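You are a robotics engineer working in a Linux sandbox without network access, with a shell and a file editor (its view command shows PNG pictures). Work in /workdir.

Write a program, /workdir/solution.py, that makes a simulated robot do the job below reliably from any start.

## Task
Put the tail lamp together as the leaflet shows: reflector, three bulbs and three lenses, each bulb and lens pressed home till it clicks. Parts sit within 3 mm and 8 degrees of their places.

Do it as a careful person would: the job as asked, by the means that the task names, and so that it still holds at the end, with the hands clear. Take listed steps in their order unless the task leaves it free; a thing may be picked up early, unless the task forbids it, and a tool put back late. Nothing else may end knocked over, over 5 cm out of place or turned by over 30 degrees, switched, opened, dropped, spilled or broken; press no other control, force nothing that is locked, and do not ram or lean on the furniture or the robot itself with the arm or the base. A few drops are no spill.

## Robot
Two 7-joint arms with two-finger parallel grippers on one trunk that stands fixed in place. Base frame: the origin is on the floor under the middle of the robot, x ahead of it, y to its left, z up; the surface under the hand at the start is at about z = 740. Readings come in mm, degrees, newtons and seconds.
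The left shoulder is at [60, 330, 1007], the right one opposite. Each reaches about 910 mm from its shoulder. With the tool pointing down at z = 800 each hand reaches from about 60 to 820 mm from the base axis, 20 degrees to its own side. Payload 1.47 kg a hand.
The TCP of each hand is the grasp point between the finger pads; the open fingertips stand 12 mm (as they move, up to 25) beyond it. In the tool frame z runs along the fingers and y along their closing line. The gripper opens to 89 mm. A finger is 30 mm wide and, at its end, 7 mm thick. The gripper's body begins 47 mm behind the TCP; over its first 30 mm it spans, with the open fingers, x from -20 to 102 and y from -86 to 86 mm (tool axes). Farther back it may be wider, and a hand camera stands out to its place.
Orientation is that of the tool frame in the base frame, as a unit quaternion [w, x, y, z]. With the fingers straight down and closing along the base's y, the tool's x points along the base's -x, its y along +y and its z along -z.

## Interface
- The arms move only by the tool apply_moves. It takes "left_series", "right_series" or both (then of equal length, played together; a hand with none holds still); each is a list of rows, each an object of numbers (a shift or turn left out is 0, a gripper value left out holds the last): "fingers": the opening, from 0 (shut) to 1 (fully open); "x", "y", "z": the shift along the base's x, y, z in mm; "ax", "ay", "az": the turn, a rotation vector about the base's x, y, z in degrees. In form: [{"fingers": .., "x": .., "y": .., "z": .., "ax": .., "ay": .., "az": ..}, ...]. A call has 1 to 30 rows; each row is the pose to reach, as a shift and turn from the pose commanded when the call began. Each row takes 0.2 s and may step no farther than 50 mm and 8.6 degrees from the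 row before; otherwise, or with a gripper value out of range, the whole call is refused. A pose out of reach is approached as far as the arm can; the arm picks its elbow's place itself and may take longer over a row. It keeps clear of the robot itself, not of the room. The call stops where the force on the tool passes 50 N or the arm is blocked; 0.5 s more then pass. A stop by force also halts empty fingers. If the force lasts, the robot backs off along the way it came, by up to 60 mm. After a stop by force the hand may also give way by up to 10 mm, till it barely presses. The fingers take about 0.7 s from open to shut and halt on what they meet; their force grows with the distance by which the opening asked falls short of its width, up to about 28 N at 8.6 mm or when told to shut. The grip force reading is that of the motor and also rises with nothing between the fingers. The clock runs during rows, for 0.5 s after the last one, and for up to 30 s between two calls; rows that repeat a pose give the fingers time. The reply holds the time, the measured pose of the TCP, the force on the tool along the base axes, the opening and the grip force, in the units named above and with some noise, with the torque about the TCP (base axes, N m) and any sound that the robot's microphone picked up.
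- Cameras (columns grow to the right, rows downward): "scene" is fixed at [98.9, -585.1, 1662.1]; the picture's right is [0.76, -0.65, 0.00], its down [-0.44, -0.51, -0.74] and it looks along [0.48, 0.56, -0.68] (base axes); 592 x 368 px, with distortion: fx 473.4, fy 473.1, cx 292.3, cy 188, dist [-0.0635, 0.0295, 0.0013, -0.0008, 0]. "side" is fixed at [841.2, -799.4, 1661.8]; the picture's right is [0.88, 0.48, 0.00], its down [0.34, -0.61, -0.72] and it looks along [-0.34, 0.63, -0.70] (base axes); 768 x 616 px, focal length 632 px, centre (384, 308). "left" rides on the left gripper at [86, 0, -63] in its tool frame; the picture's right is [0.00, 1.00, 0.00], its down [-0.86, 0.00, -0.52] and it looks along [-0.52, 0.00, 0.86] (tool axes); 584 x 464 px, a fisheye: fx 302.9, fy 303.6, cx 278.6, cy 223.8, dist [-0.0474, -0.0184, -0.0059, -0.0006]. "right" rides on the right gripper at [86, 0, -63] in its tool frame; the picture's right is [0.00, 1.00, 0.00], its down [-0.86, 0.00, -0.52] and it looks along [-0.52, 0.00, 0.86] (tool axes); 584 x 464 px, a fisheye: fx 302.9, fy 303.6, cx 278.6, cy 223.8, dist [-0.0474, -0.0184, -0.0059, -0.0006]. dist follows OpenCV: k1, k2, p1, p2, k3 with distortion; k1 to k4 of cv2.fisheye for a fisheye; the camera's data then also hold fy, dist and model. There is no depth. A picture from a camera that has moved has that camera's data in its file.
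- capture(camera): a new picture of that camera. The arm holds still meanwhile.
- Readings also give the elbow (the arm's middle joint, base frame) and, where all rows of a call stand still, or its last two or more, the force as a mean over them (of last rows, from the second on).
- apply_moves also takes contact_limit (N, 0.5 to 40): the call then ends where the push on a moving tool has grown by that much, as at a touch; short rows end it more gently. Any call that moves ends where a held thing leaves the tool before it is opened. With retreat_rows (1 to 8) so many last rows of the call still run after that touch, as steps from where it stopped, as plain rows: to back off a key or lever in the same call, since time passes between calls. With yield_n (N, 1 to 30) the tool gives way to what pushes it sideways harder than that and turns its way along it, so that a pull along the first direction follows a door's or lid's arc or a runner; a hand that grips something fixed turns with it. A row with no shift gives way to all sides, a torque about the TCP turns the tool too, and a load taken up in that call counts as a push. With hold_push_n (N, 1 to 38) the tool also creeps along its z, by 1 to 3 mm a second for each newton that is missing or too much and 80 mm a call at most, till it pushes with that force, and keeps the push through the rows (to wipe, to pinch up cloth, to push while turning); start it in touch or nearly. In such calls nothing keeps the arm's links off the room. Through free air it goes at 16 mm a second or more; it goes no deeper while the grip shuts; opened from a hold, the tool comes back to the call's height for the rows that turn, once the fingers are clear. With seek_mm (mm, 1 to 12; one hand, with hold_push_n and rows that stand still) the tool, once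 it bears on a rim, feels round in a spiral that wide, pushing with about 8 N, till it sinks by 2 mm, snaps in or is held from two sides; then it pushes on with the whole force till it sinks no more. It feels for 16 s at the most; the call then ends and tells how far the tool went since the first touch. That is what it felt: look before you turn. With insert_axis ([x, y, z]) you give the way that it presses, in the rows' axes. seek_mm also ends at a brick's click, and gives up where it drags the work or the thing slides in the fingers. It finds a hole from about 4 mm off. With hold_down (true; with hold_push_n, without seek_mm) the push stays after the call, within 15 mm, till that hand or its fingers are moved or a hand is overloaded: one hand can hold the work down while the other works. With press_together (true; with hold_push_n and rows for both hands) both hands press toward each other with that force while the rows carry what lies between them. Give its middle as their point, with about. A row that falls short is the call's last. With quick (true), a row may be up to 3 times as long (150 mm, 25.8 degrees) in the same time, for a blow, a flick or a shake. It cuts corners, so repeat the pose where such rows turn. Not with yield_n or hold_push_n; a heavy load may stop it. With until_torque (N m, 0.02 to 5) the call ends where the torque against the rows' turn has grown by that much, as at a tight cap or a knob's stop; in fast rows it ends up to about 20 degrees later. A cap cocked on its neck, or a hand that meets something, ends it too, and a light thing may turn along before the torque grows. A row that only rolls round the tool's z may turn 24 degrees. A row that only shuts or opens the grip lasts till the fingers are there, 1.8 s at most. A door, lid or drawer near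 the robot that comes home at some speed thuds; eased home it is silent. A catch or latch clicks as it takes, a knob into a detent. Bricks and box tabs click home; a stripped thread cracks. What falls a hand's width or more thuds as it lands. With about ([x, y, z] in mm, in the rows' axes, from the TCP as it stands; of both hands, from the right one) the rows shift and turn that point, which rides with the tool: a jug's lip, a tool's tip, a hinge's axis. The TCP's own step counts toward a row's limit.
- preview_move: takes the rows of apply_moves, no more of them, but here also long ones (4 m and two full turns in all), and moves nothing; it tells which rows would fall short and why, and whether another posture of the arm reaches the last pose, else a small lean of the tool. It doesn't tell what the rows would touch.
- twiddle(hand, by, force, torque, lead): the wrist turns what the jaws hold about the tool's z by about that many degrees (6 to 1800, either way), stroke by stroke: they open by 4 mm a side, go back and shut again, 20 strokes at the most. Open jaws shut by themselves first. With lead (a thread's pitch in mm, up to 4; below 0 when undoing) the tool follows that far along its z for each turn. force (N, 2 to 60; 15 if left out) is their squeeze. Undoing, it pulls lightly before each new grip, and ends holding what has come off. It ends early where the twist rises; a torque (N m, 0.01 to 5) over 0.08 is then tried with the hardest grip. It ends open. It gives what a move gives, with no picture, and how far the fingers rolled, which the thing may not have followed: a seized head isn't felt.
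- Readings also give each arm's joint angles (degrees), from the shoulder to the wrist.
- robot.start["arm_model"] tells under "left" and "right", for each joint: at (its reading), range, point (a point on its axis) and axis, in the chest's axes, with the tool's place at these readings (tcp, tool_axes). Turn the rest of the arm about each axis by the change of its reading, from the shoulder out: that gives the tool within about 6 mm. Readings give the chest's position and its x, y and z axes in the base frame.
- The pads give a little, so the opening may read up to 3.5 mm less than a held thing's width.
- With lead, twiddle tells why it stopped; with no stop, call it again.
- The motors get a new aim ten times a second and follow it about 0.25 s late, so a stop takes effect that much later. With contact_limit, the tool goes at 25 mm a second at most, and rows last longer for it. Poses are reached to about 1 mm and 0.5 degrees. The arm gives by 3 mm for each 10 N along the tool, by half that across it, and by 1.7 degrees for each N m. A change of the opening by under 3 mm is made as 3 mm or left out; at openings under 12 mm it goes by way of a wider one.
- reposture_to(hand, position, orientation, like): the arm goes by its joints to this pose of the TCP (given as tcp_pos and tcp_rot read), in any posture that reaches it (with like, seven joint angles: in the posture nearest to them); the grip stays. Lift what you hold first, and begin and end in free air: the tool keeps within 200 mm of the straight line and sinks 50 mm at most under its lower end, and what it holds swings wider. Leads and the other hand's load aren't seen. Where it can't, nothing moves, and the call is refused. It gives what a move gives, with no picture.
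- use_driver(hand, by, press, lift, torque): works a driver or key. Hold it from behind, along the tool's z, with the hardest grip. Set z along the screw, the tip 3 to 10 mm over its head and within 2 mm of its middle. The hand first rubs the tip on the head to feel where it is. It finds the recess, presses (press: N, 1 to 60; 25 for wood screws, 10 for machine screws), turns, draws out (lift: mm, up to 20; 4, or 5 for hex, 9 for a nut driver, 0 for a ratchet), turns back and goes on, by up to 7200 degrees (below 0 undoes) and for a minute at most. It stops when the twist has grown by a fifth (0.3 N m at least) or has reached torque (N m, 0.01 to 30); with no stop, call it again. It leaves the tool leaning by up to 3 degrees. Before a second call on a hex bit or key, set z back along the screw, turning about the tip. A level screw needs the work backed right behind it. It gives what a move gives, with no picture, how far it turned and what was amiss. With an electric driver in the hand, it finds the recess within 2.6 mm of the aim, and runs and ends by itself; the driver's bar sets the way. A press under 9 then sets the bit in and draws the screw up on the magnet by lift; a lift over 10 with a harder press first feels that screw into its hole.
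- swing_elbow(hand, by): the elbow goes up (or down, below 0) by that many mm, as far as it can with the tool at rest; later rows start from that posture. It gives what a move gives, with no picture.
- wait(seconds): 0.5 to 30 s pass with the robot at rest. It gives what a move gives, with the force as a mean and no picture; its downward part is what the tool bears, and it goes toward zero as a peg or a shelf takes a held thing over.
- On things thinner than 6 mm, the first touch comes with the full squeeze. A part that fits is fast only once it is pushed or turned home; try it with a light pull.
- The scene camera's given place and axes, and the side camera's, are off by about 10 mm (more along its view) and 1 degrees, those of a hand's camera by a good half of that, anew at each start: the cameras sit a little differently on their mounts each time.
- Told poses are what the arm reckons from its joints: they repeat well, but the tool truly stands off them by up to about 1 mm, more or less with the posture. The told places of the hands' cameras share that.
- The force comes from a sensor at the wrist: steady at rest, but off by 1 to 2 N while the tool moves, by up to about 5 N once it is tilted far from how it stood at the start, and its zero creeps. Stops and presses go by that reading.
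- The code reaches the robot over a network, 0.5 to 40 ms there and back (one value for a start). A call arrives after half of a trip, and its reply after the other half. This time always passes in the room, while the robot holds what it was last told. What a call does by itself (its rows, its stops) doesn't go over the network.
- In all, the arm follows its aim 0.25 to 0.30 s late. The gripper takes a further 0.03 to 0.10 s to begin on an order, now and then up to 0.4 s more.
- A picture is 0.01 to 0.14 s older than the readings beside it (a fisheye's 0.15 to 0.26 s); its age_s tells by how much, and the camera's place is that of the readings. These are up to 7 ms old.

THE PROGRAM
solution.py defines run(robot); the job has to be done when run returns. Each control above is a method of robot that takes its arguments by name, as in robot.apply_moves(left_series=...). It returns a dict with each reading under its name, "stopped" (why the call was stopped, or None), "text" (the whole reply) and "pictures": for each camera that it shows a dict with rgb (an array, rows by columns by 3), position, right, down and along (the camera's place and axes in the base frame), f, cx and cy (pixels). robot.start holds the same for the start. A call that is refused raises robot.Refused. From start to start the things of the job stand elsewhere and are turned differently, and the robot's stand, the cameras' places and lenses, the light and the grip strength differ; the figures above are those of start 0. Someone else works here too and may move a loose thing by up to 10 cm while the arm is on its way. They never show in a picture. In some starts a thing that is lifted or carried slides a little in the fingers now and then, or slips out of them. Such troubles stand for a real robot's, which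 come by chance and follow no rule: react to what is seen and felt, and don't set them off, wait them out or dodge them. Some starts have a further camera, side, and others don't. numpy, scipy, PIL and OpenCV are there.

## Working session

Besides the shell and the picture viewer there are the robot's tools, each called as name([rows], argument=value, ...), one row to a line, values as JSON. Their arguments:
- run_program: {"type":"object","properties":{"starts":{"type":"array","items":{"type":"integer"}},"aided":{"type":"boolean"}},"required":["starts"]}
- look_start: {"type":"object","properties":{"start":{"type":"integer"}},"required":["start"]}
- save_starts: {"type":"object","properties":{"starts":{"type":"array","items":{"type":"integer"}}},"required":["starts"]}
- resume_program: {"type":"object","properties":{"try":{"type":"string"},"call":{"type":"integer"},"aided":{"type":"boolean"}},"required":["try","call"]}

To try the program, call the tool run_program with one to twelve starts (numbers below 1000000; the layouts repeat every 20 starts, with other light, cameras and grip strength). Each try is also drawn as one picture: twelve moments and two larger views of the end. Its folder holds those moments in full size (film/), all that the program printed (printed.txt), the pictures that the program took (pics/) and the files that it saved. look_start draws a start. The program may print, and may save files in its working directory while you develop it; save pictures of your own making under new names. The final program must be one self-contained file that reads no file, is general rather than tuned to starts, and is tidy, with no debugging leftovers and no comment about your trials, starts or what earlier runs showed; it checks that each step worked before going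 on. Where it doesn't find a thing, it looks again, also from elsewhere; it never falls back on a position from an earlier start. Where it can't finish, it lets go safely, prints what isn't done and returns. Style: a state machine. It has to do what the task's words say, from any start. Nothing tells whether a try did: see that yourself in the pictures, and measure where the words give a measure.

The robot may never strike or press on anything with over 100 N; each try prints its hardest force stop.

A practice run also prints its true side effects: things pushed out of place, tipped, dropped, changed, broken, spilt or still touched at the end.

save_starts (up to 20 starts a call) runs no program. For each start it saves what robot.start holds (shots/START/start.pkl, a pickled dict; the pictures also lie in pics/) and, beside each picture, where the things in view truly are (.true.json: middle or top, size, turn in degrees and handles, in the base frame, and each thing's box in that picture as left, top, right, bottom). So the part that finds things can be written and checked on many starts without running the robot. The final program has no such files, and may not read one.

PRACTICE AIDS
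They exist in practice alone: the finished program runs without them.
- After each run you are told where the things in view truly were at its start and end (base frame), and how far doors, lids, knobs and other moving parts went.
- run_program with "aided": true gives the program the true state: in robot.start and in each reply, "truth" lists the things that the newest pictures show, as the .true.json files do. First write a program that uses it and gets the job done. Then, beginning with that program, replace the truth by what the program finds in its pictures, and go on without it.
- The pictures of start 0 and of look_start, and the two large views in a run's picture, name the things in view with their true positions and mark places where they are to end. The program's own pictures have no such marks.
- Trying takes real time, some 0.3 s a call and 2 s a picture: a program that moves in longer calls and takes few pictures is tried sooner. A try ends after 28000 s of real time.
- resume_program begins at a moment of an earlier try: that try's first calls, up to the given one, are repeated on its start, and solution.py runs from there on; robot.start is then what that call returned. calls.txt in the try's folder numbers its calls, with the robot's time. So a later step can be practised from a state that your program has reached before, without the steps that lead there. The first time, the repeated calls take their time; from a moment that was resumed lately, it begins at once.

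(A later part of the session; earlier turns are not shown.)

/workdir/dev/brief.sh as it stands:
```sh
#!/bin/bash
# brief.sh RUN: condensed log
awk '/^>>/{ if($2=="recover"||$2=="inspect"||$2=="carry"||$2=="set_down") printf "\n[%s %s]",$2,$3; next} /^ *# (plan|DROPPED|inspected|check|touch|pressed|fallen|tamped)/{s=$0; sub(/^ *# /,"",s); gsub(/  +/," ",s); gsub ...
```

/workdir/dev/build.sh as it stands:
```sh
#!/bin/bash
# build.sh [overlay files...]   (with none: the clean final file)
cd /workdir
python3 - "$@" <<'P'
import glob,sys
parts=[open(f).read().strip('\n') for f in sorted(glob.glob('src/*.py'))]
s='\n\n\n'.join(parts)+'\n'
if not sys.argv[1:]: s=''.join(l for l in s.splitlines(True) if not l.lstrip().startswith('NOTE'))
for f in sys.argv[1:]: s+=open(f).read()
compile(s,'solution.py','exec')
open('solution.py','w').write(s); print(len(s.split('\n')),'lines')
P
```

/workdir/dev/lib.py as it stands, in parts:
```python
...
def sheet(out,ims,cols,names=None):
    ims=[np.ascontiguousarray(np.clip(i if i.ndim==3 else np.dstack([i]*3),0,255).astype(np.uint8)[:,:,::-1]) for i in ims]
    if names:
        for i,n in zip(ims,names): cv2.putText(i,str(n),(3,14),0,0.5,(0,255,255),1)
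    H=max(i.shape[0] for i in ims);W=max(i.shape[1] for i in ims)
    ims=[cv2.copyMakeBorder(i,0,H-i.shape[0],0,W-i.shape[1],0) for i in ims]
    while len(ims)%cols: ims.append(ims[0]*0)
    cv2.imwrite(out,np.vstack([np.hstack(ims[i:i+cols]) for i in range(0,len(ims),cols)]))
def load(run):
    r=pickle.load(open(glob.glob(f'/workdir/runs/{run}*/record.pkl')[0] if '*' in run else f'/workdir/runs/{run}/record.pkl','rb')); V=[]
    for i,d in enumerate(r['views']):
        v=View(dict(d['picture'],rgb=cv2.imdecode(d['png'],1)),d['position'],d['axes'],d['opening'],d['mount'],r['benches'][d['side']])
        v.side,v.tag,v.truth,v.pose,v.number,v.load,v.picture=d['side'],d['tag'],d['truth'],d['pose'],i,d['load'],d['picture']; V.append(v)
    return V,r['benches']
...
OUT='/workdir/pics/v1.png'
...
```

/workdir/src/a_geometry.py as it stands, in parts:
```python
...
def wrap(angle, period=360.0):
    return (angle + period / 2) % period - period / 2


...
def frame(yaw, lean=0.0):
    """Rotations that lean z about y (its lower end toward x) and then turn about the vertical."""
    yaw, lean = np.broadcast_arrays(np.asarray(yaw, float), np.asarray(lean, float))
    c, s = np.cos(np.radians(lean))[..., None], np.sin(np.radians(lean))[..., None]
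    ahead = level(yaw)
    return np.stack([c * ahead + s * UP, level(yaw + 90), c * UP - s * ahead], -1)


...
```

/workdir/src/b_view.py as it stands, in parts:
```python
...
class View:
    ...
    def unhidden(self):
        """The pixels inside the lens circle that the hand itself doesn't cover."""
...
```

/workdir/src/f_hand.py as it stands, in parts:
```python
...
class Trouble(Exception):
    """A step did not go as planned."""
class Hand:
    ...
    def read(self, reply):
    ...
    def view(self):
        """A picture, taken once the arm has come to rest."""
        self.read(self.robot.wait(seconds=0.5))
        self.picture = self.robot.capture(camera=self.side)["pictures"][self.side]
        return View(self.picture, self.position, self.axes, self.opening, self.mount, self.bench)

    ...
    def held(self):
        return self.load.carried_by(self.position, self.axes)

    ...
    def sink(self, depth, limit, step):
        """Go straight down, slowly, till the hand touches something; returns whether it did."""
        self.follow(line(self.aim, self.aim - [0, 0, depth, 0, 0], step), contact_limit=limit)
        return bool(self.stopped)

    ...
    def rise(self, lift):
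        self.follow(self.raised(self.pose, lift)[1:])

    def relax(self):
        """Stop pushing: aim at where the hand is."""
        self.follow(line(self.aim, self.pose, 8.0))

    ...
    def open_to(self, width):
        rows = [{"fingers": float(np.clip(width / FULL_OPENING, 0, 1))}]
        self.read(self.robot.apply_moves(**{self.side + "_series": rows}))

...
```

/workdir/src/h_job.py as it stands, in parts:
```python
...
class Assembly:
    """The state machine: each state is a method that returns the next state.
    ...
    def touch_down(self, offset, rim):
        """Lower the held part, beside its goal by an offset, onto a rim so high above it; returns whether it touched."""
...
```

```bash
cd /workdir/dev; ./brief.sh 020_start5 380 | sed 's/| fallen [^|]*//g'; ./brief.sh 020_start9 | sed 's/| fallen [^|]*//g'; sed -n '/^>> carry 164/,/^>> set_down/p' ../runs/020_start0/log.txt | cut -c1-200; grep -A3 "^16[4-6]" ../runs/020_start0/calls.txt | cut -c1-400 | head
```

```text
[inspect 60] | inspected [599.79 7.46 758.58] -230.92 0.08 | plan stop bulb left [599.5 7.07 782.96 54.08 5.] [689.56 49.43 829.96 15.08 5.] 32.0 25.92 True
[carry 93] | DROPPED stop bulb [568.47 21.76 740.08]
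[recover 101]
[inspect 131] | inspected [575.98 20.48 749.98] -156.5 None | plan stop bulb left [578.01 21.36 766.06 203.5 0.] [762.71 337.23 766.07 60.09 2.12] 32.0 16.46 False
[carry 164]
[set_down 168] | touch (0, 0) -0.2 [-0.28 0.12 -0.2] | check [-0.04 1.17 0.] 1.0
[inspect 177] | inspected [763.74 341.29 749.82] 60.19 None | plan stop bulb left [756.88 329.3 767.68 240.19 -55.] [689.61 342.17 772.99 90.11 33.07] 32.0 15.61 False
[carry 210]
[set_down 214] | touch (0, 0) -0.22 [0.72 0. -0.22] | check [0.55 -0.04 0.] 0.97
[inspect 223] | inspected [690.16 359.6 758.58] 47.08 -0.92 | plan stop bulb left [689.69 359.71 782.96 167.08 -5.] [689.61 49.31 829.96 210.08 -5.] 32.0 25.91 True
[carry 255] | touch (0, 0) 1.4 [0.27 -0.08 1.4] | pressed stop bulb 1 [-2.1 1.5 15.9] 0.01 [0.51 0.03 0.01] | check [-0.03 -0.29 0.] 0.81
[inspect 276] | inspected [739.91 -215.95 755.29] -180.92 1.08 | plan indicator bulb right [739.78 -216.43 777.79 254.08 -5.] [689.41 -50.58 824.79 164.85 -5.] 26.8 25.72 True
[carry 309] | DROPPED indicator bulb [689.76 -145.16 739.79]
[recover 317]
[inspect 348] | inspected [797.08 -89.5 755.29] 24.08 -0.92 | plan indicator bulb right [794.81 -91.34 780.59 39.08 25.] [690.64 -53.54 827.59 104.85 25.] 26.8 21.62 True
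[carry 380] | touch (0, 0) 6.19 [-0.34 0.28 6.19] | pressed indicator bulb 1 [0.4 0.4 14.2] -0.18 [0.34 0.86 -0.18] | check [0.39 -0.75 0.] 0.92
[inspect 404] | inspected [674.53 -134.79 747.67] -76.59 None | plan indicator bulb left [671.17 -120.68 770.44 283.41 35.] [748.09 309.61 769.51 240.08 -56.43] 26.8 15.5 False
[recover 434]
[inspect 465] | inspected [674.48 -134.49 747.67] -76.01 None | plan indicator bulb left [673.34 -129.9 770.51 103.99 -30.] [762.04 326.04 770.43 240.08 -28.63] 26.8 13.7 False
[carry 498]
[set_down 502] | touch (0, 0) -0.23 [0.18 -0.33 -0.23] | check [-0.95 -0.73 0.] 0.89
[inspect 511] | inspected [763.84 329.55 747.86] 61.32 None | plan indicator bulb left [755.7 314.66 766.99 241.32 -60.] [689.62 339.8 771.83 90.1 32.13] 26.8 14.24 False
[carry 544]
[set_down 548] | touch (0, 0) -0.67 [0.19 -0.25 -0.67] | check [0.29 -0.49 0.] 1.0
[inspect 557] | inspected [689.83 359.04 755.58] -63.92 -0.92 | plan indicator bulb left [689.83 359.04 776.87 288.58 0.] [689.89 149.55 823.87 262.58 -0.] 26.8 26.78 True
[carry 589] | DROPPED indicator bulb [597.68 366.15 740.08]
[recover 597]
[inspect 627] | inspected [591.84 355.54 747.96] -258.7 None | plan indicator bulb left [591.89 355.29 768.82 101.3 10.] [764.28 329.94 768.34 60.08 8.43] 26.8 13.7 False
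[recover 656]
[inspect 686] | inspected [592.2 355.04 748.11] -255.14 None | plan indicator bulb left [592.68 353.24 767. 284.86 0.] [763.01 327.73 766.34 240.08 -1.12] 26.8 13.7 False
[carry 719]
[set_down 723] | touch (0, 0) 0.1 [0.68 -0.12 0.1] | check [1.6 -0.71 0.] 0.78
[inspect 732] | inspected [765.25 329.55 747.92] 59.3 None | plan indicator bulb left [757.38 316.29 770.29 59.3 40.] [748.17 309.77 770.13 240.06 -52.22] 26.8 18.65 False
[carry 764]
[set_down 768] | touch (0, 0) -1.06 [0.2 -0.05 -1.06] | check [0.48 -0.61 0.] 1.0
[inspect 778] | inspected [760.16 329.35 755.58] -54.92 -4.92 | plan indicator bulb left [759.67 329.24 778.08 192.58 -5.] [689.43 149.74 825.08 157.58 -5.] 26.8 25.94 True
[carry 811] | touch (0, 0) 6.7 [-0.44 -0.17 6.7] | pressed indicator bulb 1 [0.4 0.3 16.8] -0.59 [0.02 0.21 -0.59] | check [-0.13 -0.01 0.] 0.83


[inspect 60] | inspected [580.53 325.33 758.17] -190.03 -1.03 | plan stop bulb left [580.53 325.33 781.34 184.97 0.] [690.06 99.75 828.34 104.97 -0.] 32.0 26.56 True
[carry 94] | DROPPED stop bulb [647.88 281.76 739.67]
[recover 102]
[inspect 132] | inspected [636.66 269.42 749.62] 16.15 None | plan stop bulb left [630.41 267.61 767.92 16.15 10.] [714.69 402.46 767.67 89.98 12.46] 32.0 20.66 False
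[carry 165]
[set_down 169] | touch (0, 0) 0.45 [0.24 -0.01 0.45] | check [0.14 0.21 0.] 0.98
[inspect 178] | inspected [714.47 409.77 749.92] 89.6 None | plan stop bulb left [714.37 395.96 767.81 269.6 -55.] [668.96 325. 772.35 239.97 33.83] 32.0 24.24 False
[carry 211]
[set_down 215] | touch (0, 0) 0.41 [0.18 0.29 0.41] | check [2.03 4.03 0.] 0.08
[recover 227]
[inspect 257] | inspected [667.24 291.82 749.72] -263.26 None | plan stop bulb left [668.01 285.36 767.91 276.74 -10.] [714.69 403.63 767.99 269.97 -8.79] 32.0 20.66 False
[carry 290]
[set_down 294] | touch (0, 0) -0.26 [-0.09 -0.26 -0.26] | check [0.16 0.08 0.] 0.81
[inspect 303] | inspected [714.81 409.61 750.06] -269.58 None | plan stop bulb left [714.91 395.74 766.3 270.42 -60.] [668.68 324.53 771.03 239.98 33.49] 32.0 22.02 False
[carry 336]
[set_down 340] | touch (0, 0) 0.58 [0.2 0.1 0.58] | check [-0.71 -0.58 0.] 0.5
[inspect 349] | inspected [659.73 308.91 758.17] -228.03 1.97 | plan stop bulb left [659.73 308.91 781.34 326.97 0.] [690.06 99.75 828.34 284.97 -0.] 32.0 26.71 True
[carry 381] | touch (0, 0) 6.3 [-0.19 -0.1 6.3] | pressed stop bulb 1 [-0.9 0. 16.1] -0.29 [0.28 -0.41 -0.29] | check [0.09 -0.38 0.] 0.88
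[inspect 406] | inspected [567.56 90.52 755.17] 34.97 1.97 | plan indicator bulb left [567.56 90.52 776.46 259.97 0.] [690.1 199.75 823.46 314.97 -0.] 26.8 26.66 True
[carry 438] | DROPPED indicator bulb [626.63 124.15 739.67]
[recover 446]
[inspect 476] | inspected [652.27 -116.8 755.53] 33.97 -2.03 | plan indicator bulb right [651.6 -116.04 779.05 131.47 -10.] [688.89 -0.31 826.05 187.65 -10.] 26.8 24.96 True
[carry 508] | touch (0, 0) 0.8 [0.41 0.37 0.8] | pressed indicator bulb 1 [-1.1 -0.8 14.8] -0.28 [0.35 0.34 -0.28] | check [-0.13 0.05 0.] 0.98
[inspect 529] | inspected [627.04 115.84 747.14] -84.59 None | plan indicator bulb right [622.58 117.29 768.15 185.41 -10.] [680.21 -180.74 768.27 210.15 -10.] 46.0 12.79 False
[carry 563]
[set_down 567] | touch (0, 0) 0.25 [0.09 0.61 0.25] | check [1.05 0.29 0.] 1.0
[inspect 576] | inspected [685.86 -179.88 747.37] -57.64 None | plan indicator bulb right [676.95 -165.83 768.51 122.36 -50.] [680.24 -132.01 771.29 90.15 42.34] 26.8 23.08 False
[carry 609]
[set_down 613] | touch (0, 0) 0.03 [0.33 -0.66 0.03] | check [0.42 -0.36 0.] 1.0
[inspect 622] | inspected [680.21 -110.48 755.53] -16.85 4.15 | plan indicator bulb left [678.09 -109.84 780.45 163.15 -20.] [690.11 201.97 827.09 89.97 -20.] 26.8 22.79 True
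[carry 655] | DROPPED indicator bulb [697.97 -182.94 739.67]
[recover 663]
[inspect 693] | inspected [694.73 -175.38 747.26] -2.44 None | plan indicator bulb left [680.24 -174.76 770.3 -2.44 35.] [660.6 -121.39 770.73 209.91 -52.35] 26.8 17.31 False
[carry 726]
[recover 727]
[carry 728]
[set_down 731] | touch (0, 0) -0.46 [0.66 -0.01 -0.46] | check [-1.04 -0.17 0.] 0.98
[inspect 740] | inspected [694.84 -175.17 747.23] -3.4 None | plan indicator bulb left [678.73 -174.21 769.48 176.6 -45.] [661.19 -121.07 772.08 29.97 42.97] 26.8 13.29 False
[carry 774]
[recover 775]
[carry 776]
[set_down 779] | touch (0, 0) 0.1 [0.11 0.29 0.1] | check [0.35 0.17 0.] 1.0
[inspect 788] | inspected [695.2 -175.44 747.17] -2.32 None | plan indicator bulb left [680.71 -174.85 770.19 -2.32 35.] [679.95 -157.7 770.42 89.97 -53.14] 26.8 19.24 False
[carry 822]
[recover 823]
[carry 824]
[set_down 827] | touch (0, 0) -0.3 [0.11 -0.93 -0.3] | check [-1.19 -1.07 0.] 0.95
[inspect 836] | inspected [695.82 -175.92 747.19] -5.29 None | plan indicator bulb left [679.76 -174.43 769.44 174.71 -45.] [658.2 -180.23 771.99 -0.02 43.22] 26.8 12.46 False
[carry 870]
[recover 871]
[carry 872]
[set_down 875] | touch (0, 0) -0.2 [0.18 0.12 -0.2] | check [0.33 0.38 0.] 1.0
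[inspect 884] | inspected [695.52 -176.59 747.33] -1.12 None | plan indicator bulb left [679.38 -176.27 769.59 178.88 -45.] [569.26 81.12 772.21 59.98 42.65] 26.8 16.4 False
[carry 918]
[set_down 922] | touch (0, 0) 0.2 [0.13 -0.08 0.2] | check [1.91 0.03 0.] 0.07
[recover 934]
[inspect 964] | inspected [595.43 102.86 747.69] -170.32 None | plan indicator bulb right [597.26 103.18 766.58 369.68 0.] [684.69 -112.15 766.31 270.15 -0.31] 26.8 20.66 False
[carry 998]

>> carry 164
165 301.6 travel/carry/carry l [ 651.6 -215.   887.2] F [-0.7 -0.3  0. ] M [ 0.05 -0.06  0.03] w 19.6 j [ 51  60   1  55 -65  51  95] 
>> recover 165
166 302.6 rise/recover l [ 651.7 -214.9  897.1] F [-0.9 -0.6  0.1] M [ 0.07 -0.06  0.06] w 19.6 j [ 51  59   1  55 -65  51  94] 
>> carry 166
167 304.4 swing_to/travel/carry/carry l [ 650.7 -216.4  831.1] F [-0.9 -0.5 -0.1] M [ 0.07 -0.1   0.05] w 19.6 j [ 52  66  -1  53 -66  48 100] 
168 306.3 travel/carry/carry l [ 651.5 -215.3  789.9] F [-0.5 -0.3  0.1] M [ 0.05 -0.05  0.02] w 19.6 j [ 52  71  -2  50 -67  47 102] 
169 307.3 move/carry/carry l [ 651.5 -215.3  789.8] F [-0.7 -0.4  0.1] M [ 0.05 -0.05  0.04] w 19.6 j [ 52  71  -2  50 -67  47 102] 
>> set_down 169
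164 299.5 s apply_moves
165 301.6 s apply_moves
166 302.6 s apply_moves
167 304.4 s reposture_to
168 306.3 s apply_moves
169 307.3 s apply_moves
```

```bash
cd /workdir/dev; cat > t36.py <<'E'
from lib import *
import re
for run in sys.argv[1:]:
    V,B=load(run); L=open(f'/workdir/runs/{run}/log.txt').read().split('\n'); n=0; f=[]
    for l in L:
        m=re.match(r'\d+ capture (\d+)',l)
        if m: n=int(m.group(1))
        if '# fallen' in l: f.append([float(x) for x in re.findall(r'-?\d+\.?\d*',l)])
        if '# inspected' in l and f:
            b=max(f,key=lambda r:r[6]+2*r[5]); f=[]
            T=[t for v in V[n-3:n+1] for t in v.truth if 'bulb' in t['name'] and np.linalg.norm(np.subtract(t['centre'],b[:3]))<8]
            t=T[-1]; print(run,n,t['name'],'est tilt',b[4],'true',t['tilt'],'yaw',b[3],t['yaw'],'z',b[2],t['centre'][2],{k:v for k,v in t.items() if k not in('name','centre','tilt','yaw','box')} if n<40 else '')
        if '# check' in l and l.split()[-1] in ('0.0','0.07','0.08'): print('   FELL')
E
python3 t36.py 020_start0 020_start3 020_start5 020_start9
```

```text
020_start0 38 stop lamp bulb est tilt 93.17 true 93 yaw 6.0 97.0 z 749.81 750.0 {'size': [20.0, 20.0, 37.0], 'foot_top_z': [736.0, 764.0]}
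020_start0 46 stop lamp bulb est tilt 92.88 true 93 yaw 7.0 98.0 z 749.92 750.0 
020_start0 54 stop lamp bulb est tilt 92.75 true 93 yaw 6.0 98.0 z 749.87 750.0 
020_start0 96 indicator bulb est tilt 86.83 true 87 yaw 87.0 -3.0 z 747.8 747.0 
020_start0 104 indicator bulb est tilt 87.11 true 87 yaw 88.0 0.0 z 747.57 747.0 
020_start0 112 indicator bulb est tilt 87.16 true 87 yaw 90.0 2.0 z 747.59 747.0 
020_start0 136 indicator bulb est tilt 88.35 true 87 yaw -231.0 -141.0 z 747.73 747.0 
020_start0 152 indicator bulb est tilt 88.85 true 87 yaw -230.0 -141.0 z 747.53 747.0 
020_start0 167 indicator bulb est tilt 88.13 true 87 yaw -230.0 -141.0 z 747.33 747.0 
020_start0 175 indicator bulb est tilt 87.55 true 87 yaw -267.0 -176.0 z 747.47 747.0 
   FELL
020_start0 193 indicator bulb est tilt 87.25 true 87 yaw -50.0 38.0 z 747.3 747.0 
   FELL
020_start3 32 stop lamp bulb est tilt 92.75 true 93 yaw -156.0 116.0 z 750.54 750.0 {'size': [20.0, 20.0, 37.0], 'foot_top_z': [736.0, 764.0]}
020_start3 40 stop lamp bulb est tilt 93.21 true 93 yaw -151.0 120.0 z 750.9 750.0 
   FELL
020_start3 58 stop lamp bulb est tilt 92.92 true 93 yaw -219.0 -121.0 z 750.83 750.0 
020_start3 66 stop lamp bulb est tilt 93.8 true 93 yaw -218.0 -121.0 z 750.89 750.0 
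020_start3 74 stop lamp bulb est tilt 93.81 true 93 yaw -217.0 -121.0 z 750.9 750.0 
020_start3 82 stop lamp bulb est tilt 93.55 true 93 yaw -218.0 -120.0 z 750.8 750.0 
020_start3 90 stop lamp bulb est tilt 93.47 true 93 yaw -226.0 -129.0 z 750.81 750.0 
020_start3 98 stop lamp bulb est tilt 93.0 true 93 yaw -225.0 -128.0 z 750.81 750.0 
020_start3 106 stop lamp bulb est tilt 93.16 true 93 yaw -225.0 -128.0 z 750.85 750.0 
   FELL
020_start5 38 stop lamp bulb est tilt 87.88 true 87 yaw -157.0 -62.0 z 749.98 749.0 {'size': [20.0, 20.0, 37.0], 'foot_top_z': [734.0, 764.0]}
020_start5 46 stop lamp bulb est tilt 88.07 true 87 yaw 60.0 152.0 z 749.82 749.0 
020_start5 88 indicator bulb est tilt 91.43 true 93 yaw -77.0 -161.0 z 747.67 747.0 
020_start5 103 indicator bulb est tilt 91.37 true 93 yaw -76.0 -161.0 z 747.67 747.0 
020_start5 111 indicator bulb est tilt 92.13 true 93 yaw 61.0 -22.0 z 747.86 747.0 
020_start5 135 indicator bulb est tilt 91.57 true 93 yaw -259.0 -169.0 z 747.96 747.0 
020_start5 150 indicator bulb est tilt 88.88 true 93 yaw -255.0 -169.0 z 748.11 747.0 
020_start5 158 indicator bulb est tilt 92.22 true 93 yaw 59.0 151.0 z 747.92 747.0 
020_start9 38 stop lamp bulb est tilt 87.54 true 87 yaw 16.0 110.0 z 749.62 749.0 {'size': [20.0, 20.0, 37.0], 'foot_top_z': [734.0, 764.0]}
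020_start9 46 stop lamp bulb est tilt 88.83 true 87 yaw 90.0 -177.0 z 749.92 749.0 
   FELL
020_start9 64 stop lamp bulb est tilt 91.21 true 93 yaw -263.0 -173.0 z 749.72 750.0 
020_start9 72 stop lamp bulb est tilt 93.49 true 93 yaw -270.0 -179.0 z 750.06 750.0 
020_start9 114 indicator bulb est tilt 90.64 true 93 yaw -85.0 3.0 z 747.14 747.0 
020_start9 122 indicator bulb est tilt 92.34 true 93 yaw -58.0 31.0 z 747.37 747.0 
020_start9 146 indicator bulb est tilt 87.35 true 87 yaw -2.0 85.0 z 747.26 747.0 
020_start9 154 indicator bulb est tilt 87.97 true 87 yaw -3.0 84.0 z 747.23 747.0 
020_start9 162 indicator bulb est tilt 88.14 true 87 yaw -2.0 85.0 z 747.17 747.0 
020_start9 170 indicator bulb est tilt 88.22 true 87 yaw -5.0 84.0 z 747.19 747.0 
020_start9 178 indicator bulb est tilt 87.65 true 87 yaw -1.0 86.0 z 747.33 747.0 
   FELL
020_start9 196 indicator bulb est tilt 89.69 true 90 yaw -170.0 -80.0 z 747.69 747.0 
```

```bash
cd /workdir/dev; cat > probe.py <<'E'

# ======== practice: true pose of the held part at each step ========
def TRUTH(job, tag):
    hand = job.hand; v = hand.view(); g = job.transfer.goal
    p = hand.held() if hand.load is not None else g
    T = [t for t in PROXY.truth if 'bulb' in t['name'] and 'holder' not in t['name']]
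    t = min(T, key=lambda t: np.linalg.norm(p.middle - t['centre']), default=None)
    if t: print(tag, 'true-belief', (t['centre'] - p.middle) @ frame(hand.pose[3]), 'tilt', t['tilt'], 'blade-tool', round(wrap(t['yaw'] - hand.pose[3], 180)), 'believed tilt %.1f' % np.degrees(np.arccos(p.axes[2, 2])), 'w', hand.opening, 'F', hand.force, hand.pose)
_carry2 = Assembly.carry
def carry(self):
    TRUTH(self, 'gripped'); s = _carry2(self); TRUTH(self, 'carried'); return s
def set_down(self):
    if not self.touch_down((0, 0), 0) and not self.hand.sink(12, 2.5, 1.5): raise Trouble('x')
    TRUTH(self, 'touched'); self.hand.relax(); TRUTH(self, 'relaxed')
    self.hand.load = None
    self.hand.open_to(self.transfer.opening); TRUTH(self, 'opened'); self.hand.rise(70); TRUTH(self, 'risen')
Assembly.carry, Assembly.set_down = carry, set_down
E
./build.sh dev/overlay.py dev/drop.py dev/probe.py; echo "020_start3 186" > resume.txt
```

```text
1799 lines
```

resume_program(try="020_start3", call=186, aided=true)

```text
start 3: the program ran to its end; ended at 336 s after 22 calls; force stops 0; side effects: none; picture: runs/021_start3/film.png
truly, at the start (base frame, mm): reflector bowl middle [339.0, 554.0, 748.0], turned -17.0 degrees; stop lamp bulb middle [435.0, 427.0, 758.0], turned 50.0 degrees; tail lamp lens middle [248.0, 710.0, 765.0], turned -28.0 degrees; indicator bulb middle [662.0, 453.0, 755.0], turned 82.0 degrees; indicator bulb middle [406.0, 394.0, 755.0], turned 152.0 degrees; indicator lens middle [815.0, 434.0, 765.0], turned 133.0 degrees; indicator lens middle [671.0, 305.0, 765.0], turned -84.0 degrees; lamp leaflet middle [654.0, 707.0, 873.0], turned -37.0 degrees; bulb holder middle [569.0, 258.0, 748.0], turned -45.0 degrees
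truly, at the end (base frame, mm): reflector bowl middle [339.0, 554.0, 748.0], turned -17.0 degrees; stop lamp bulb middle [359.0, 644.0, 758.0], turned -128.0 degrees; tail lamp lens middle [248.0, 710.0, 765.0], turned -28.0 degrees; indicator bulb middle [662.0, 453.0, 755.0], turned 82.0 degrees; indicator bulb middle [406.0, 394.0, 755.0], turned 152.0 degrees; indicator lens middle [815.0, 434.0, 765.0], turned 133.0 degrees; indicator lens middle [671.0, 305.0, 765.0], turned -84.0 degrees; lamp leaflet middle [654.0, 707.0, 873.0], turned -37.0 degrees; bulb holder middle [569.0, 258.0, 748.0], turned -45.0 degrees
gripped true-belief [ 2.16  0.62 -1.82] tilt 93 blade-tool -89 believed tilt 93.2 w 19.7 F [ 0.2 -0.1  0.2] [375.5  654.6  771.7  209.06  29.98]
carried true-belief [-1.28  0.12 -2.67] tilt 1 blade-tool 67 believed tilt 0.3 w 19.7 F [-0.1 -0.1  0.4] [380.9  639.2  790.8  344.79 -63.11]
touched true-belief [-0.93 -0.41 -2.47] tilt 1 blade-tool 67 believed tilt 0.3 w 19.7 F [ 0.  -0.1  0.3] [380.7  638.8  770.6  344.79 -63.11]
relaxed true-belief [-0.93 -0.41 -2.47] tilt 1 blade-tool 67 believed tilt 0.3 w 19.7 F [0.  0.  0.5] [380.7  638.8  770.6  344.79 -63.11]
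opened true-belief [-1.61 -0.82 -1.57] tilt 0 blade-tool 67 believed tilt 0.0 w 32.4 F [ 0.  -0.2  0.3] [380.7  638.8  770.6  344.79 -63.11]
risen true-belief [-1.61 -0.82 -1.57] tilt 0 blade-tool 67 believed tilt 0.0 w 32.4 F [ 0.  -0.2  0.1] [380.6  639.5  840.6  344.79 -63.11]
calls 208 views 6 real 30
```

```bash
cd /workdir/dev; cat > t37.py <<'E'
from lib import *
for run in sys.argv[1:]:
    V,B=load(run)
    for v in V:
        if 'check' in v.tag:
            T=[t for t in v.truth if t['name'] in('stop lamp bulb','indicator bulb')]
            t=min(T,key=lambda t:np.linalg.norm(v.position[:2]-t['centre'][:2]))
            if abs(v.pose[4])>25 or 'look' in v.tag: print(run,v.number,v.tag[:10],v.pose,t['name'],t['centre'],t['tilt'],'axis-tool',round(wrap(t['yaw']-v.pose[3],180)))
E
python3 t37.py 020_start0 020_start3 020_start5 020_start9; sed -n '/^>> set_down 190/,/^>> recover/p' ../runs/020_start3/log.txt | cut -c1-200;  sed -n '/^>> set_down 882/,/^>> check/p' ../runs/020_start0/log.txt | cut -c1-200
```

```text
020_start0 42 check/adva [ 651.9  -215.6   837.1   185.9   -55.13] stop lamp bulb [667.0, -214.0, 750.0] 93 axis-tool -88
020_start0 50 check/adva [ 651.2  -215.9   837.2   186.88  -55.15] stop lamp bulb [667.0, -214.0, 750.0] 93 axis-tool -89
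020_start0 58 check/adva [599.4  343.1  841.1   59.65  37.72] stop lamp bulb [611.0, 360.0, 758.0] 0 axis-tool 67
020_start0 108 check/adva [584.4  111.8  837.5  268.26 -55.12] indicator bulb [586.0, 130.0, 747.0] 87 axis-tool -86
020_start0 116 check/adva [ 669.2  -143.3   842.4   299.88   32.16] indicator bulb [680.0, -160.0, 755.0] 0 axis-tool -48
020_start0 179 check/adva [ 678.5  -182.2   842.     89.71   42.64] indicator bulb [660.0, -152.0, 747.0] 87 axis-tool -52
020_start0 180 look_round [ 680.   -158.2   907.6    60.23   10.23] indicator bulb [660.0, -152.0, 747.0] 87 axis-tool -22
020_start0 197 check/adva [ 667.1  -211.2   840.9   119.78  -51.83] indicator bulb [672.0, -246.0, 747.0] 90 axis-tool 41
020_start0 198 look_round [ 680.5  -228.6   908.     47.87   10.13] indicator bulb [672.0, -246.0, 747.0] 90 axis-tool -67
020_start3 44 check/adva [380.4  639.6  840.5  344.74 -62.9 ] stop lamp bulb [382.0, 642.0, 750.0] 93 axis-tool 74
020_start3 45 look_round [360.8  646.9  912.1   84.2   10.16] stop lamp bulb [382.0, 642.0, 750.0] 93 axis-tool -25
020_start3 62 check/adva [393.1  634.2  841.5  142.43  34.93] stop lamp bulb [383.0, 642.0, 750.0] 93 axis-tool -83
020_start3 70 check/adva [391.9  635.1  841.4  142.66  29.88] stop lamp bulb [383.0, 642.0, 750.0] 93 axis-tool -84
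020_start3 78 check/adva [392.5  634.3  840.9  143.2   34.97] stop lamp bulb [382.0, 641.0, 750.0] 93 axis-tool -83
020_start3 110 check/adva [366.3  662.8  842.5  254.9   43.35] stop lamp bulb [341.0, 642.0, 750.0] 90 axis-tool 24
020_start3 111 look_round [323.1  634.8  912.1  120.14   9.96] stop lamp bulb [341.0, 642.0, 750.0] 90 axis-tool -21
020_start5 50 check/adva [690.2  341.7  842.4   90.1   33.28] stop lamp bulb [690.0, 360.0, 759.0] 0 axis-tool -42
020_start5 84 check/adva [691.3  -54.2  899.   104.81  25.44] indicator bulb [690.0, -50.0, 803.0] 0 axis-tool -15
020_start5 107 check/adva [761.8  325.9  839.9  241.08 -28.67] indicator bulb [763.0, 329.0, 747.0] 93 axis-tool -83
020_start5 115 check/adva [690.1  339.   842.3   90.1   31.95] indicator bulb [690.0, 359.0, 755.0] 0 axis-tool 27
020_start5 162 check/adva [747.9  309.   839.6  240.13 -52.56] indicator bulb [760.0, 329.0, 755.0] 0 axis-tool 70
020_start9 50 check/adva [668.7  325.   842.1  240.04  34.5 ] stop lamp bulb [667.0, 291.0, 750.0] 93 axis-tool -53
020_start9 51 look_round [662.2  311.4  910.5   36.05  10.09] stop lamp bulb [667.0, 291.0, 750.0] 93 axis-tool -29
020_start9 76 check/adva [668.8  324.7  841.3  240.14  33.43] stop lamp bulb [660.0, 309.0, 759.0] 2 axis-tool 70
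020_start9 126 check/adva [ 680.8  -131.8   841.4    90.12   42.17] indicator bulb [681.0, -111.0, 756.0] 0 axis-tool 69
020_start9 150 check/adva [ 681.9  -174.3   839.8    -2.32   35.06] indicator bulb [695.0, -175.0, 747.0] 87 axis-tool 86
020_start9 158 check/adva [ 678.8  -174.    838.9   176.72  -44.93] indicator bulb [695.0, -176.0, 747.0] 87 axis-tool 88
020_start9 166 check/adva [ 682.3  -175.3   839.6    -2.57   35.06] indicator bulb [696.0, -176.0, 747.0] 87 axis-tool 87
020_start9 174 check/adva [ 679.6  -175.6   839.5   176.45  -45.07] indicator bulb [696.0, -177.0, 747.0] 87 axis-tool 90
020_start9 182 check/adva [568.8   80.9  842.2   59.81  43.24] indicator bulb [596.0, 103.0, 747.0] 90 axis-tool 40
020_start9 183 look_round [582.4  100.4  906.9   12.01  10.07] indicator bulb [596.0, 103.0, 747.0] 90 axis-tool 88
>> set_down 190
191 322.3 move/touch_down/set_down l [380.6 639.  790.9] F [-0.1 -0.1  0.3] M [ 0.   -0.04 -0.06] w 19.7 j [-23  49  -2  89 -34  97 153] 
192 324.1 sink/touch_down/set_down l [381.1 639.2 772.6] F [-0.1 -0.1  0.3] M [-0.01 -0.05 -0.04] w 19.7 j [-24  51   0  88 -35  96 155] 
193 325.4 sink/touch_down/set_down l [381.  639.1 770.4] F [-0.1  0.   0.7] M [ 0.   -0.06 -0.05] w 19.7 j [-24  51  -1  88 -35  96 155] 
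   # touch (0, 0) 1.73 [0.55 0.13 1.73]
194 326.4 relax/set_down l [381.  639.1 770.4] F [-0.2  0.   0.5] M [ 0.   -0.04 -0.05] w 19.7 j [-24  51  -1  88 -35  96 155] 
>> release 194
195 327.4 open_to/release l [380.9 639.1 770.5] F [-0.3  0.   0.2] M [-0.01 -0.03 -0.05] w 32.4 j [-24  51   0  88 -35  96 154] 
196 329.0 rise/release l [380.4 639.6 840.6] F [-0.1 -0.4  0. ] M [ 0.02  0.   -0.09] w 32.4 j [-23  43  -2  90 -35 101 150] 
>> check 196
197 330.4 open_to/check l [380.4 639.6 840.5] F [ 0.  -0.3  0.1] M [ 0.01 -0.01 -0.08] w 88.8 j [-23  43  -2  90 -35 101 150] 
198 331.4 view/check l [380.4 639.6 840.5] F [-0.2 -0.2  0. ] M [ 0.01  0.   -0.07] w 88.8 j [-23  43  -2  90 -35 101 150] 
199 capture 44
200 338.9 travel/look_round/check l [380.1 639.3 860.3] F [-0.3  0.   0.4] M [-0.01 -0.06 -0.05] w 88.8 j [-23  41  -2  90 -35 103 149] 
201 345.2 swing_to/travel/look_round/check l [360.9 646.9 912.1] F [0.  0.4 0. ] M [-0.06 -0.01 -0.01] w 88.8 j [ -44   -7    0  137  -10   43 -133] 
202 346.2 view/look_round/check l [360.8 646.9 912.1] F [0.  0.3 0.2] M [-0.04  0.   -0.01] w 88.8 j [ -44   -7    0  137  -10   43 -133] 
203 capture 45
   # check [-3.36 -1.37  0.  ] 0.0
>> recover 203
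>> set_down 882
883 1465.7 move/touch_down/set_down r [ 678.9 -182.   794.5] F [ 0.4 -1.   1.6] M [-0.05  0.07  0.03] w 14.8 j [ 0 46  1 86 51 59 60] 
884 1467.5 sink/touch_down/set_down r [ 679.1 -181.8  776.6] F [ 0.3 -0.9  1.5] M [-0.04  0.05  0.01] w 14.8 j [ 0 48  1 86 52 58 58] 
885 1469.1 sink/touch_down/set_down r [ 679.  -182.2  771.9] F [ 0.3 -0.8  1.7] M [ 0.    0.02 -0.01] w 14.8 j [ 0 48  1 86 52 58 58] 
   # touch (0, 0) -0.54 [ 0.12  0.17 -0.54]
886 1470.0 relax/set_down r [ 678.9 -182.1  771.9] F [ 0.2 -0.8  1.5] M [-0.02  0.04  0.  ] w 14.8 j [ 0 48  1 86 52 58 58] 
>> release 886
887 1471.0 open_to/release r [ 678.9 -182.1  771.8] F [ 0.  -0.8  1.4] M [-0.03  0.02 -0.02] w 26.8 j [ 0 48  1 86 52 58 58] 
888 1472.5 rise/release r [ 678.5 -182.3  842. ] F [ 0.3 -1.1  1.4] M [-0.01  0.06  0.02] w 26.8 j [ 0 41  0 87 49 62 63] 
>> check 888
```

```bash
cd /workdir/dev; sed -n '/^>> approach 69[0-9]/,/^>> recover/p' ../runs/020_start0/log.txt | cut -c1-150 | head -20;  grep -B14 "^>> recover 769" ../runs/020_start0/log.txt | cut -c1-150; grep -B13 "^>> recover 434" ../runs/020_start5/log.txt | cut -c1-250; grep -B12 "^>> recover 656" ../runs/020_start5/log.txt | cut -c1-150
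```

```text
>> approach 696
697 1124.9 travel/approach r [680.8 -83.4 864.1] F [ 0.3 -1.   1.3] M [0.01 0.1  0.04] w 88.8 j [14 34  0 96 56 41 81] 
698 1127.2 swing_to/travel/approach r [641.8 -87.2 863.1] F [ 0.5 -1.   1.2] M [ 0.18  0.07 -0.05] w 88.8 j [22 47  1 63 -1 80 -1] 
699 1128.2 travel/approach r [642.7 -86.7 849.4] F [ 0.6 -1.1  1.3] M [ 0.18  0.07 -0.04] w 88.8 j [22 48  1 64 -1 78  0] 
700 1129.2 view/sight/aim_grasp/approach r [642.6 -86.7 849.4] F [ 0.6 -1.1  1.3] M [ 0.19  0.08 -0.05] w 88.8 j [22 48  1 64 -1 78  0] 
701 capture 137
   # sight indicator bulb [ 0.35 -0.17 -0.31] -0.26 1.0
>> reach 701
702 1130.5 open_to/reach r [642.6 -86.7 849.3] F [ 0.5 -0.9  1.3] M [ 0.16  0.06 -0.05] w 46.0 j [22 48  1 64 -1 78  0] 
703 1131.7 reach r [642.4 -87.  808.6] F [ 0.7 -0.9  1.5] M [ 0.16  0.09 -0.04] w 46.0 j [22 50  1 67 -1 73  0] 
704 1132.9 move/reach r [642.3 -87.  788.2] F [ 0.4 -0.9  1.6] M [ 0.17  0.04 -0.04] w 46.0 j [22 52  1 68 -1 70  0] 
705 1133.9 view/sight/aim_grasp/reach r [642.4 -87.  788.4] F [ 0.4 -0.8  1.5] M [ 0.14  0.04 -0.03] w 46.0 j [22 52  1 68 -1 70  0] 
706 capture 138
   # sight indicator bulb [ 0.41 -0.11  0.  ] -0.23 0.87
707 1135.8 reach r [642.8 -87.  768. ] F [ 0.3 -0.9  1.8] M [ 0.17  0.02 -0.04] w 46.0 j [22 54  1 68 -1 69  0] 
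708 1136.8 view/sight/aim_grasp/reach r [642.8 -87.  768.3] F [ 0.2 -0.9  1.7] M [ 0.16  0.02 -0.04] w 46.0 j [22 54  1 68 -1 69  0] 
709 capture 139
   # sight indicator bulb [0. 0. 0.] 0.0 0.0
>> recover 709
>> approach 759
760 1252.4 travel/approach r [680.7 -82.7 863.6] F [ 0.4 -1.2  1.2] M [0.05 0.09 0.05] w 88.8 j [14 34  0 96 57 41 81] 
761 1255.1 swing_to/travel/approach r [646.9 -81.1 863.4] F [ 0.8 -0.9  1. ] M [ 0.15  0.13 -0.02] w 88.8 j [ 22  38   2  80  -1  62 -16] 
762 1256.0 travel/approach r [647.2 -81.1 846.5] F [ 0.4 -1.1  1.5] M [ 0.18  0.08 -0.02] w 88.8 j [ 22  40   2  81  -1  60 -16] 
763 1257.1 view/sight/aim_grasp/approach r [647.2 -81.1 846.6] F [ 0.4 -1.   1.4] M [ 0.18  0.07 -0.01] w 88.8 j [ 22  40   2  81  -1  60 -16] 
764 capture 153
   # sight indicator bulb [ 0.2  -0.97 -0.1 ] -0.76 0.98
>> reach 764
765 1258.3 open_to/reach r [647.2 -81.1 846.6] F [ 0.5 -1.1  1.4] M [ 0.18  0.09 -0.02] w 46.0 j [ 22  40   2  81  -1  60 -16] 
766 1259.5 reach r [646.8 -82.2 806.3] F [ 0.6 -0.9  1.4] M [ 0.15  0.1  -0.02] w 46.0 j [ 22  42   2  83  -1  55 -15] 
767 1260.7 move/reach r [647.1 -82.2 786.2] F [ 0.6 -0.9  1.1] M [ 0.16  0.11 -0.01] w 46.0 j [ 22  44   2  83  -2  52 -15] 
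768 1261.7 view/sight/aim_grasp/reach r [647.1 -82.2 786.2] F [ 0.6 -0.8  1.2] M [ 0.15  0.11 -0.01] w 46.0 j [ 22  44   2  83  -2  52 -15] 
769 capture 154
   # sight indicator bulb [0. 0. 0.] 0.0 0.0
>> recover 769
425 694.3 swing_to/travel/park/use/approach r [ 389.6 -412.1  950. ] F [ 0.4 -0.3  0.1] M [0.05 0.07 0.  ] w 88.8 j [ -13  -24   -1  144    0   61 -145] 
426 696.6 swing_to/travel/approach l [ 671.1 -121.4  850.6] F [-0.2  0.1  0.7] M [0.07 0.01 0.01] w 88.8 j [ 32  51   0  70  40  40 108] 
427 697.7 view/sight/aim_grasp/approach l [ 671.1 -121.   850.8] F [0.2 0.  0.7] M [ 0.07  0.05 -0.02] w 88.8 j [ 32  51   0  71  40  40 108] 
428 capture 89
   # sight indicator bulb [-0.29 -0.24  0.05] -0.01 0.98
>> reach 428
429 699.1 open_to/reach l [ 671.1 -121.   850.8] F [0.1 0.1 0.6] M [ 0.07  0.04 -0.02] w 26.7 j [ 32  51   0  71  40  40 108] 
430 700.3 reach l [ 670.7 -120.3  809.5] F [0.1 0.3 0.2] M [ 0.01  0.03 -0.02] w 26.7 j [ 31  54   1  71  41  36 105] 
431 701.5 move/reach l [ 670.3 -121.   791.9] F [0.  0.2 0.6] M [0.06 0.02 0.  ] w 26.7 j [ 31  56   2  70  42  35 104] 
432 702.5 view/sight/aim_grasp/reach l [ 670.4 -120.9  792.1] F [0.  0.2 0.5] M [0.04 0.02 0.  ] w 26.7 j [ 31  56   2  70  42  35 104] 
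433 capture 90
   # sight indicator bulb [ 0.74 -1.5   0.  ] 0.04 0.42
434 704.5 reach l [ 672.7 -123.7  778.6] F [0.1 0.2 0.5] M [ 0.02  0.03 -0.02] w 26.7 j [ 31  58   2  69  42  34 104] 
>> recover 434
648 1069.7 travel/approach l [558.7 383.5 824.7] F [0.4 0.7 0.1] M [-0.08  0.07  0.05] w 88.8 j [  7  18   0 126 -60  46 -54] 
649 1071.4 swing_to/travel/approach l [592.5 355.3 848.5] F [0.1 0.2 0.6] M [-0.04  0.04  0.03] w 88.8 j [ -1  21   1 109 -13  52 -69] 
650 1072.4 view/sight/aim_grasp/approach l [592.4 355.5 848.7] F [0.1 0.2 0.7] M [-0.03  0.03  0.03] w 88.8 j [ -1  21   1 110 -13  52 -69] 
651 capture 136
   # sight indicator bulb [ 1.04 -0.49 -0.22] -0.17 0.82
>> reach 651
652 1073.9 open_to/reach l [592.4 355.5 848.7] F [0.2 0.1 0.5] M [-0.03  0.04  0.03] w 26.7 j [ -1  21   1 110 -13  52 -69] 
653 1075.0 reach l [592.5 355.1 808.5] F [0.6 0.5 0.7] M [-0.07  0.11  0.05] w 26.7 j [  0  25   1 111 -14  47 -68] 
654 1076.2 move/reach l [592.8 355.3 789.9] F [0.3 0.3 0.5] M [-0.05  0.06  0.04] w 26.7 j [  0  27   1 111 -15  44 -68] 
655 1077.2 view/sight/aim_grasp/reach l [592.9 355.2 790.2] F [0.2 0.2 0.6] M [-0.04  0.05  0.04] w 26.7 j [  0  27   1 111 -15  44 -68] 
656 capture 137
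   # sight indicator bulb [0. 0. 0.] 0.0 0.0
>> recover 656
```

```bash
cd /workdir/dev; cat > t38.py <<'E'
from lib import *
ims=[]
for spec in sys.argv[1:]:
    run,ns=spec.split(':'); V,B=load(run)
    for n in map(int,ns.split(',')):
        v=V[n]; v.open=v.unhidden(); im=v.rgb.copy(); im[v.open==0]=im[v.open==0]*0.7+[0,0,50]
        ims.append(cv2.resize(im[200:420,170:390],None,fx=1.8,fy=1.8,interpolation=cv2.INTER_CUBIC))
        print(spec,n,[(t['name'],t['centre'],t['yaw']) for t in v.truth if np.linalg.norm(v.position[:2]-t['centre'][:2])<60])
sheet(OUT,ims,4)
E
python3 t38.py 020_start0:138,139,153,154 020_start5:89,90,136,137
```

```text
020_start0:138,139,153,154 138 [('indicator bulb', [638.0, -87.0, 747.0], -141.0)]
020_start0:138,139,153,154 139 [('indicator bulb', [638.0, -87.0, 747.0], -141.0), ('indicator bulb', [690.0, -50.0, 803.0], 93.0)]
020_start0:138,139,153,154 153 [('indicator bulb', [638.0, -87.0, 747.0], -141.0), ('indicator bulb', [690.0, -50.0, 803.0], 93.0)]
020_start0:138,139,153,154 154 [('indicator bulb', [638.0, -87.0, 747.0], -141.0), ('indicator bulb', [690.0, -50.0, 803.0], 93.0)]
020_start5:89,90,136,137 89 [('indicator bulb', [674.0, -134.0, 747.0], -161.0)]
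020_start5:89,90,136,137 90 [('indicator bulb', [674.0, -134.0, 747.0], -161.0)]
020_start5:89,90,136,137 136 [('indicator bulb', [592.0, 355.0, 747.0], -169.0)]
020_start5:89,90,136,137 137 [('indicator bulb', [592.0, 355.0, 747.0], -169.0)]
```

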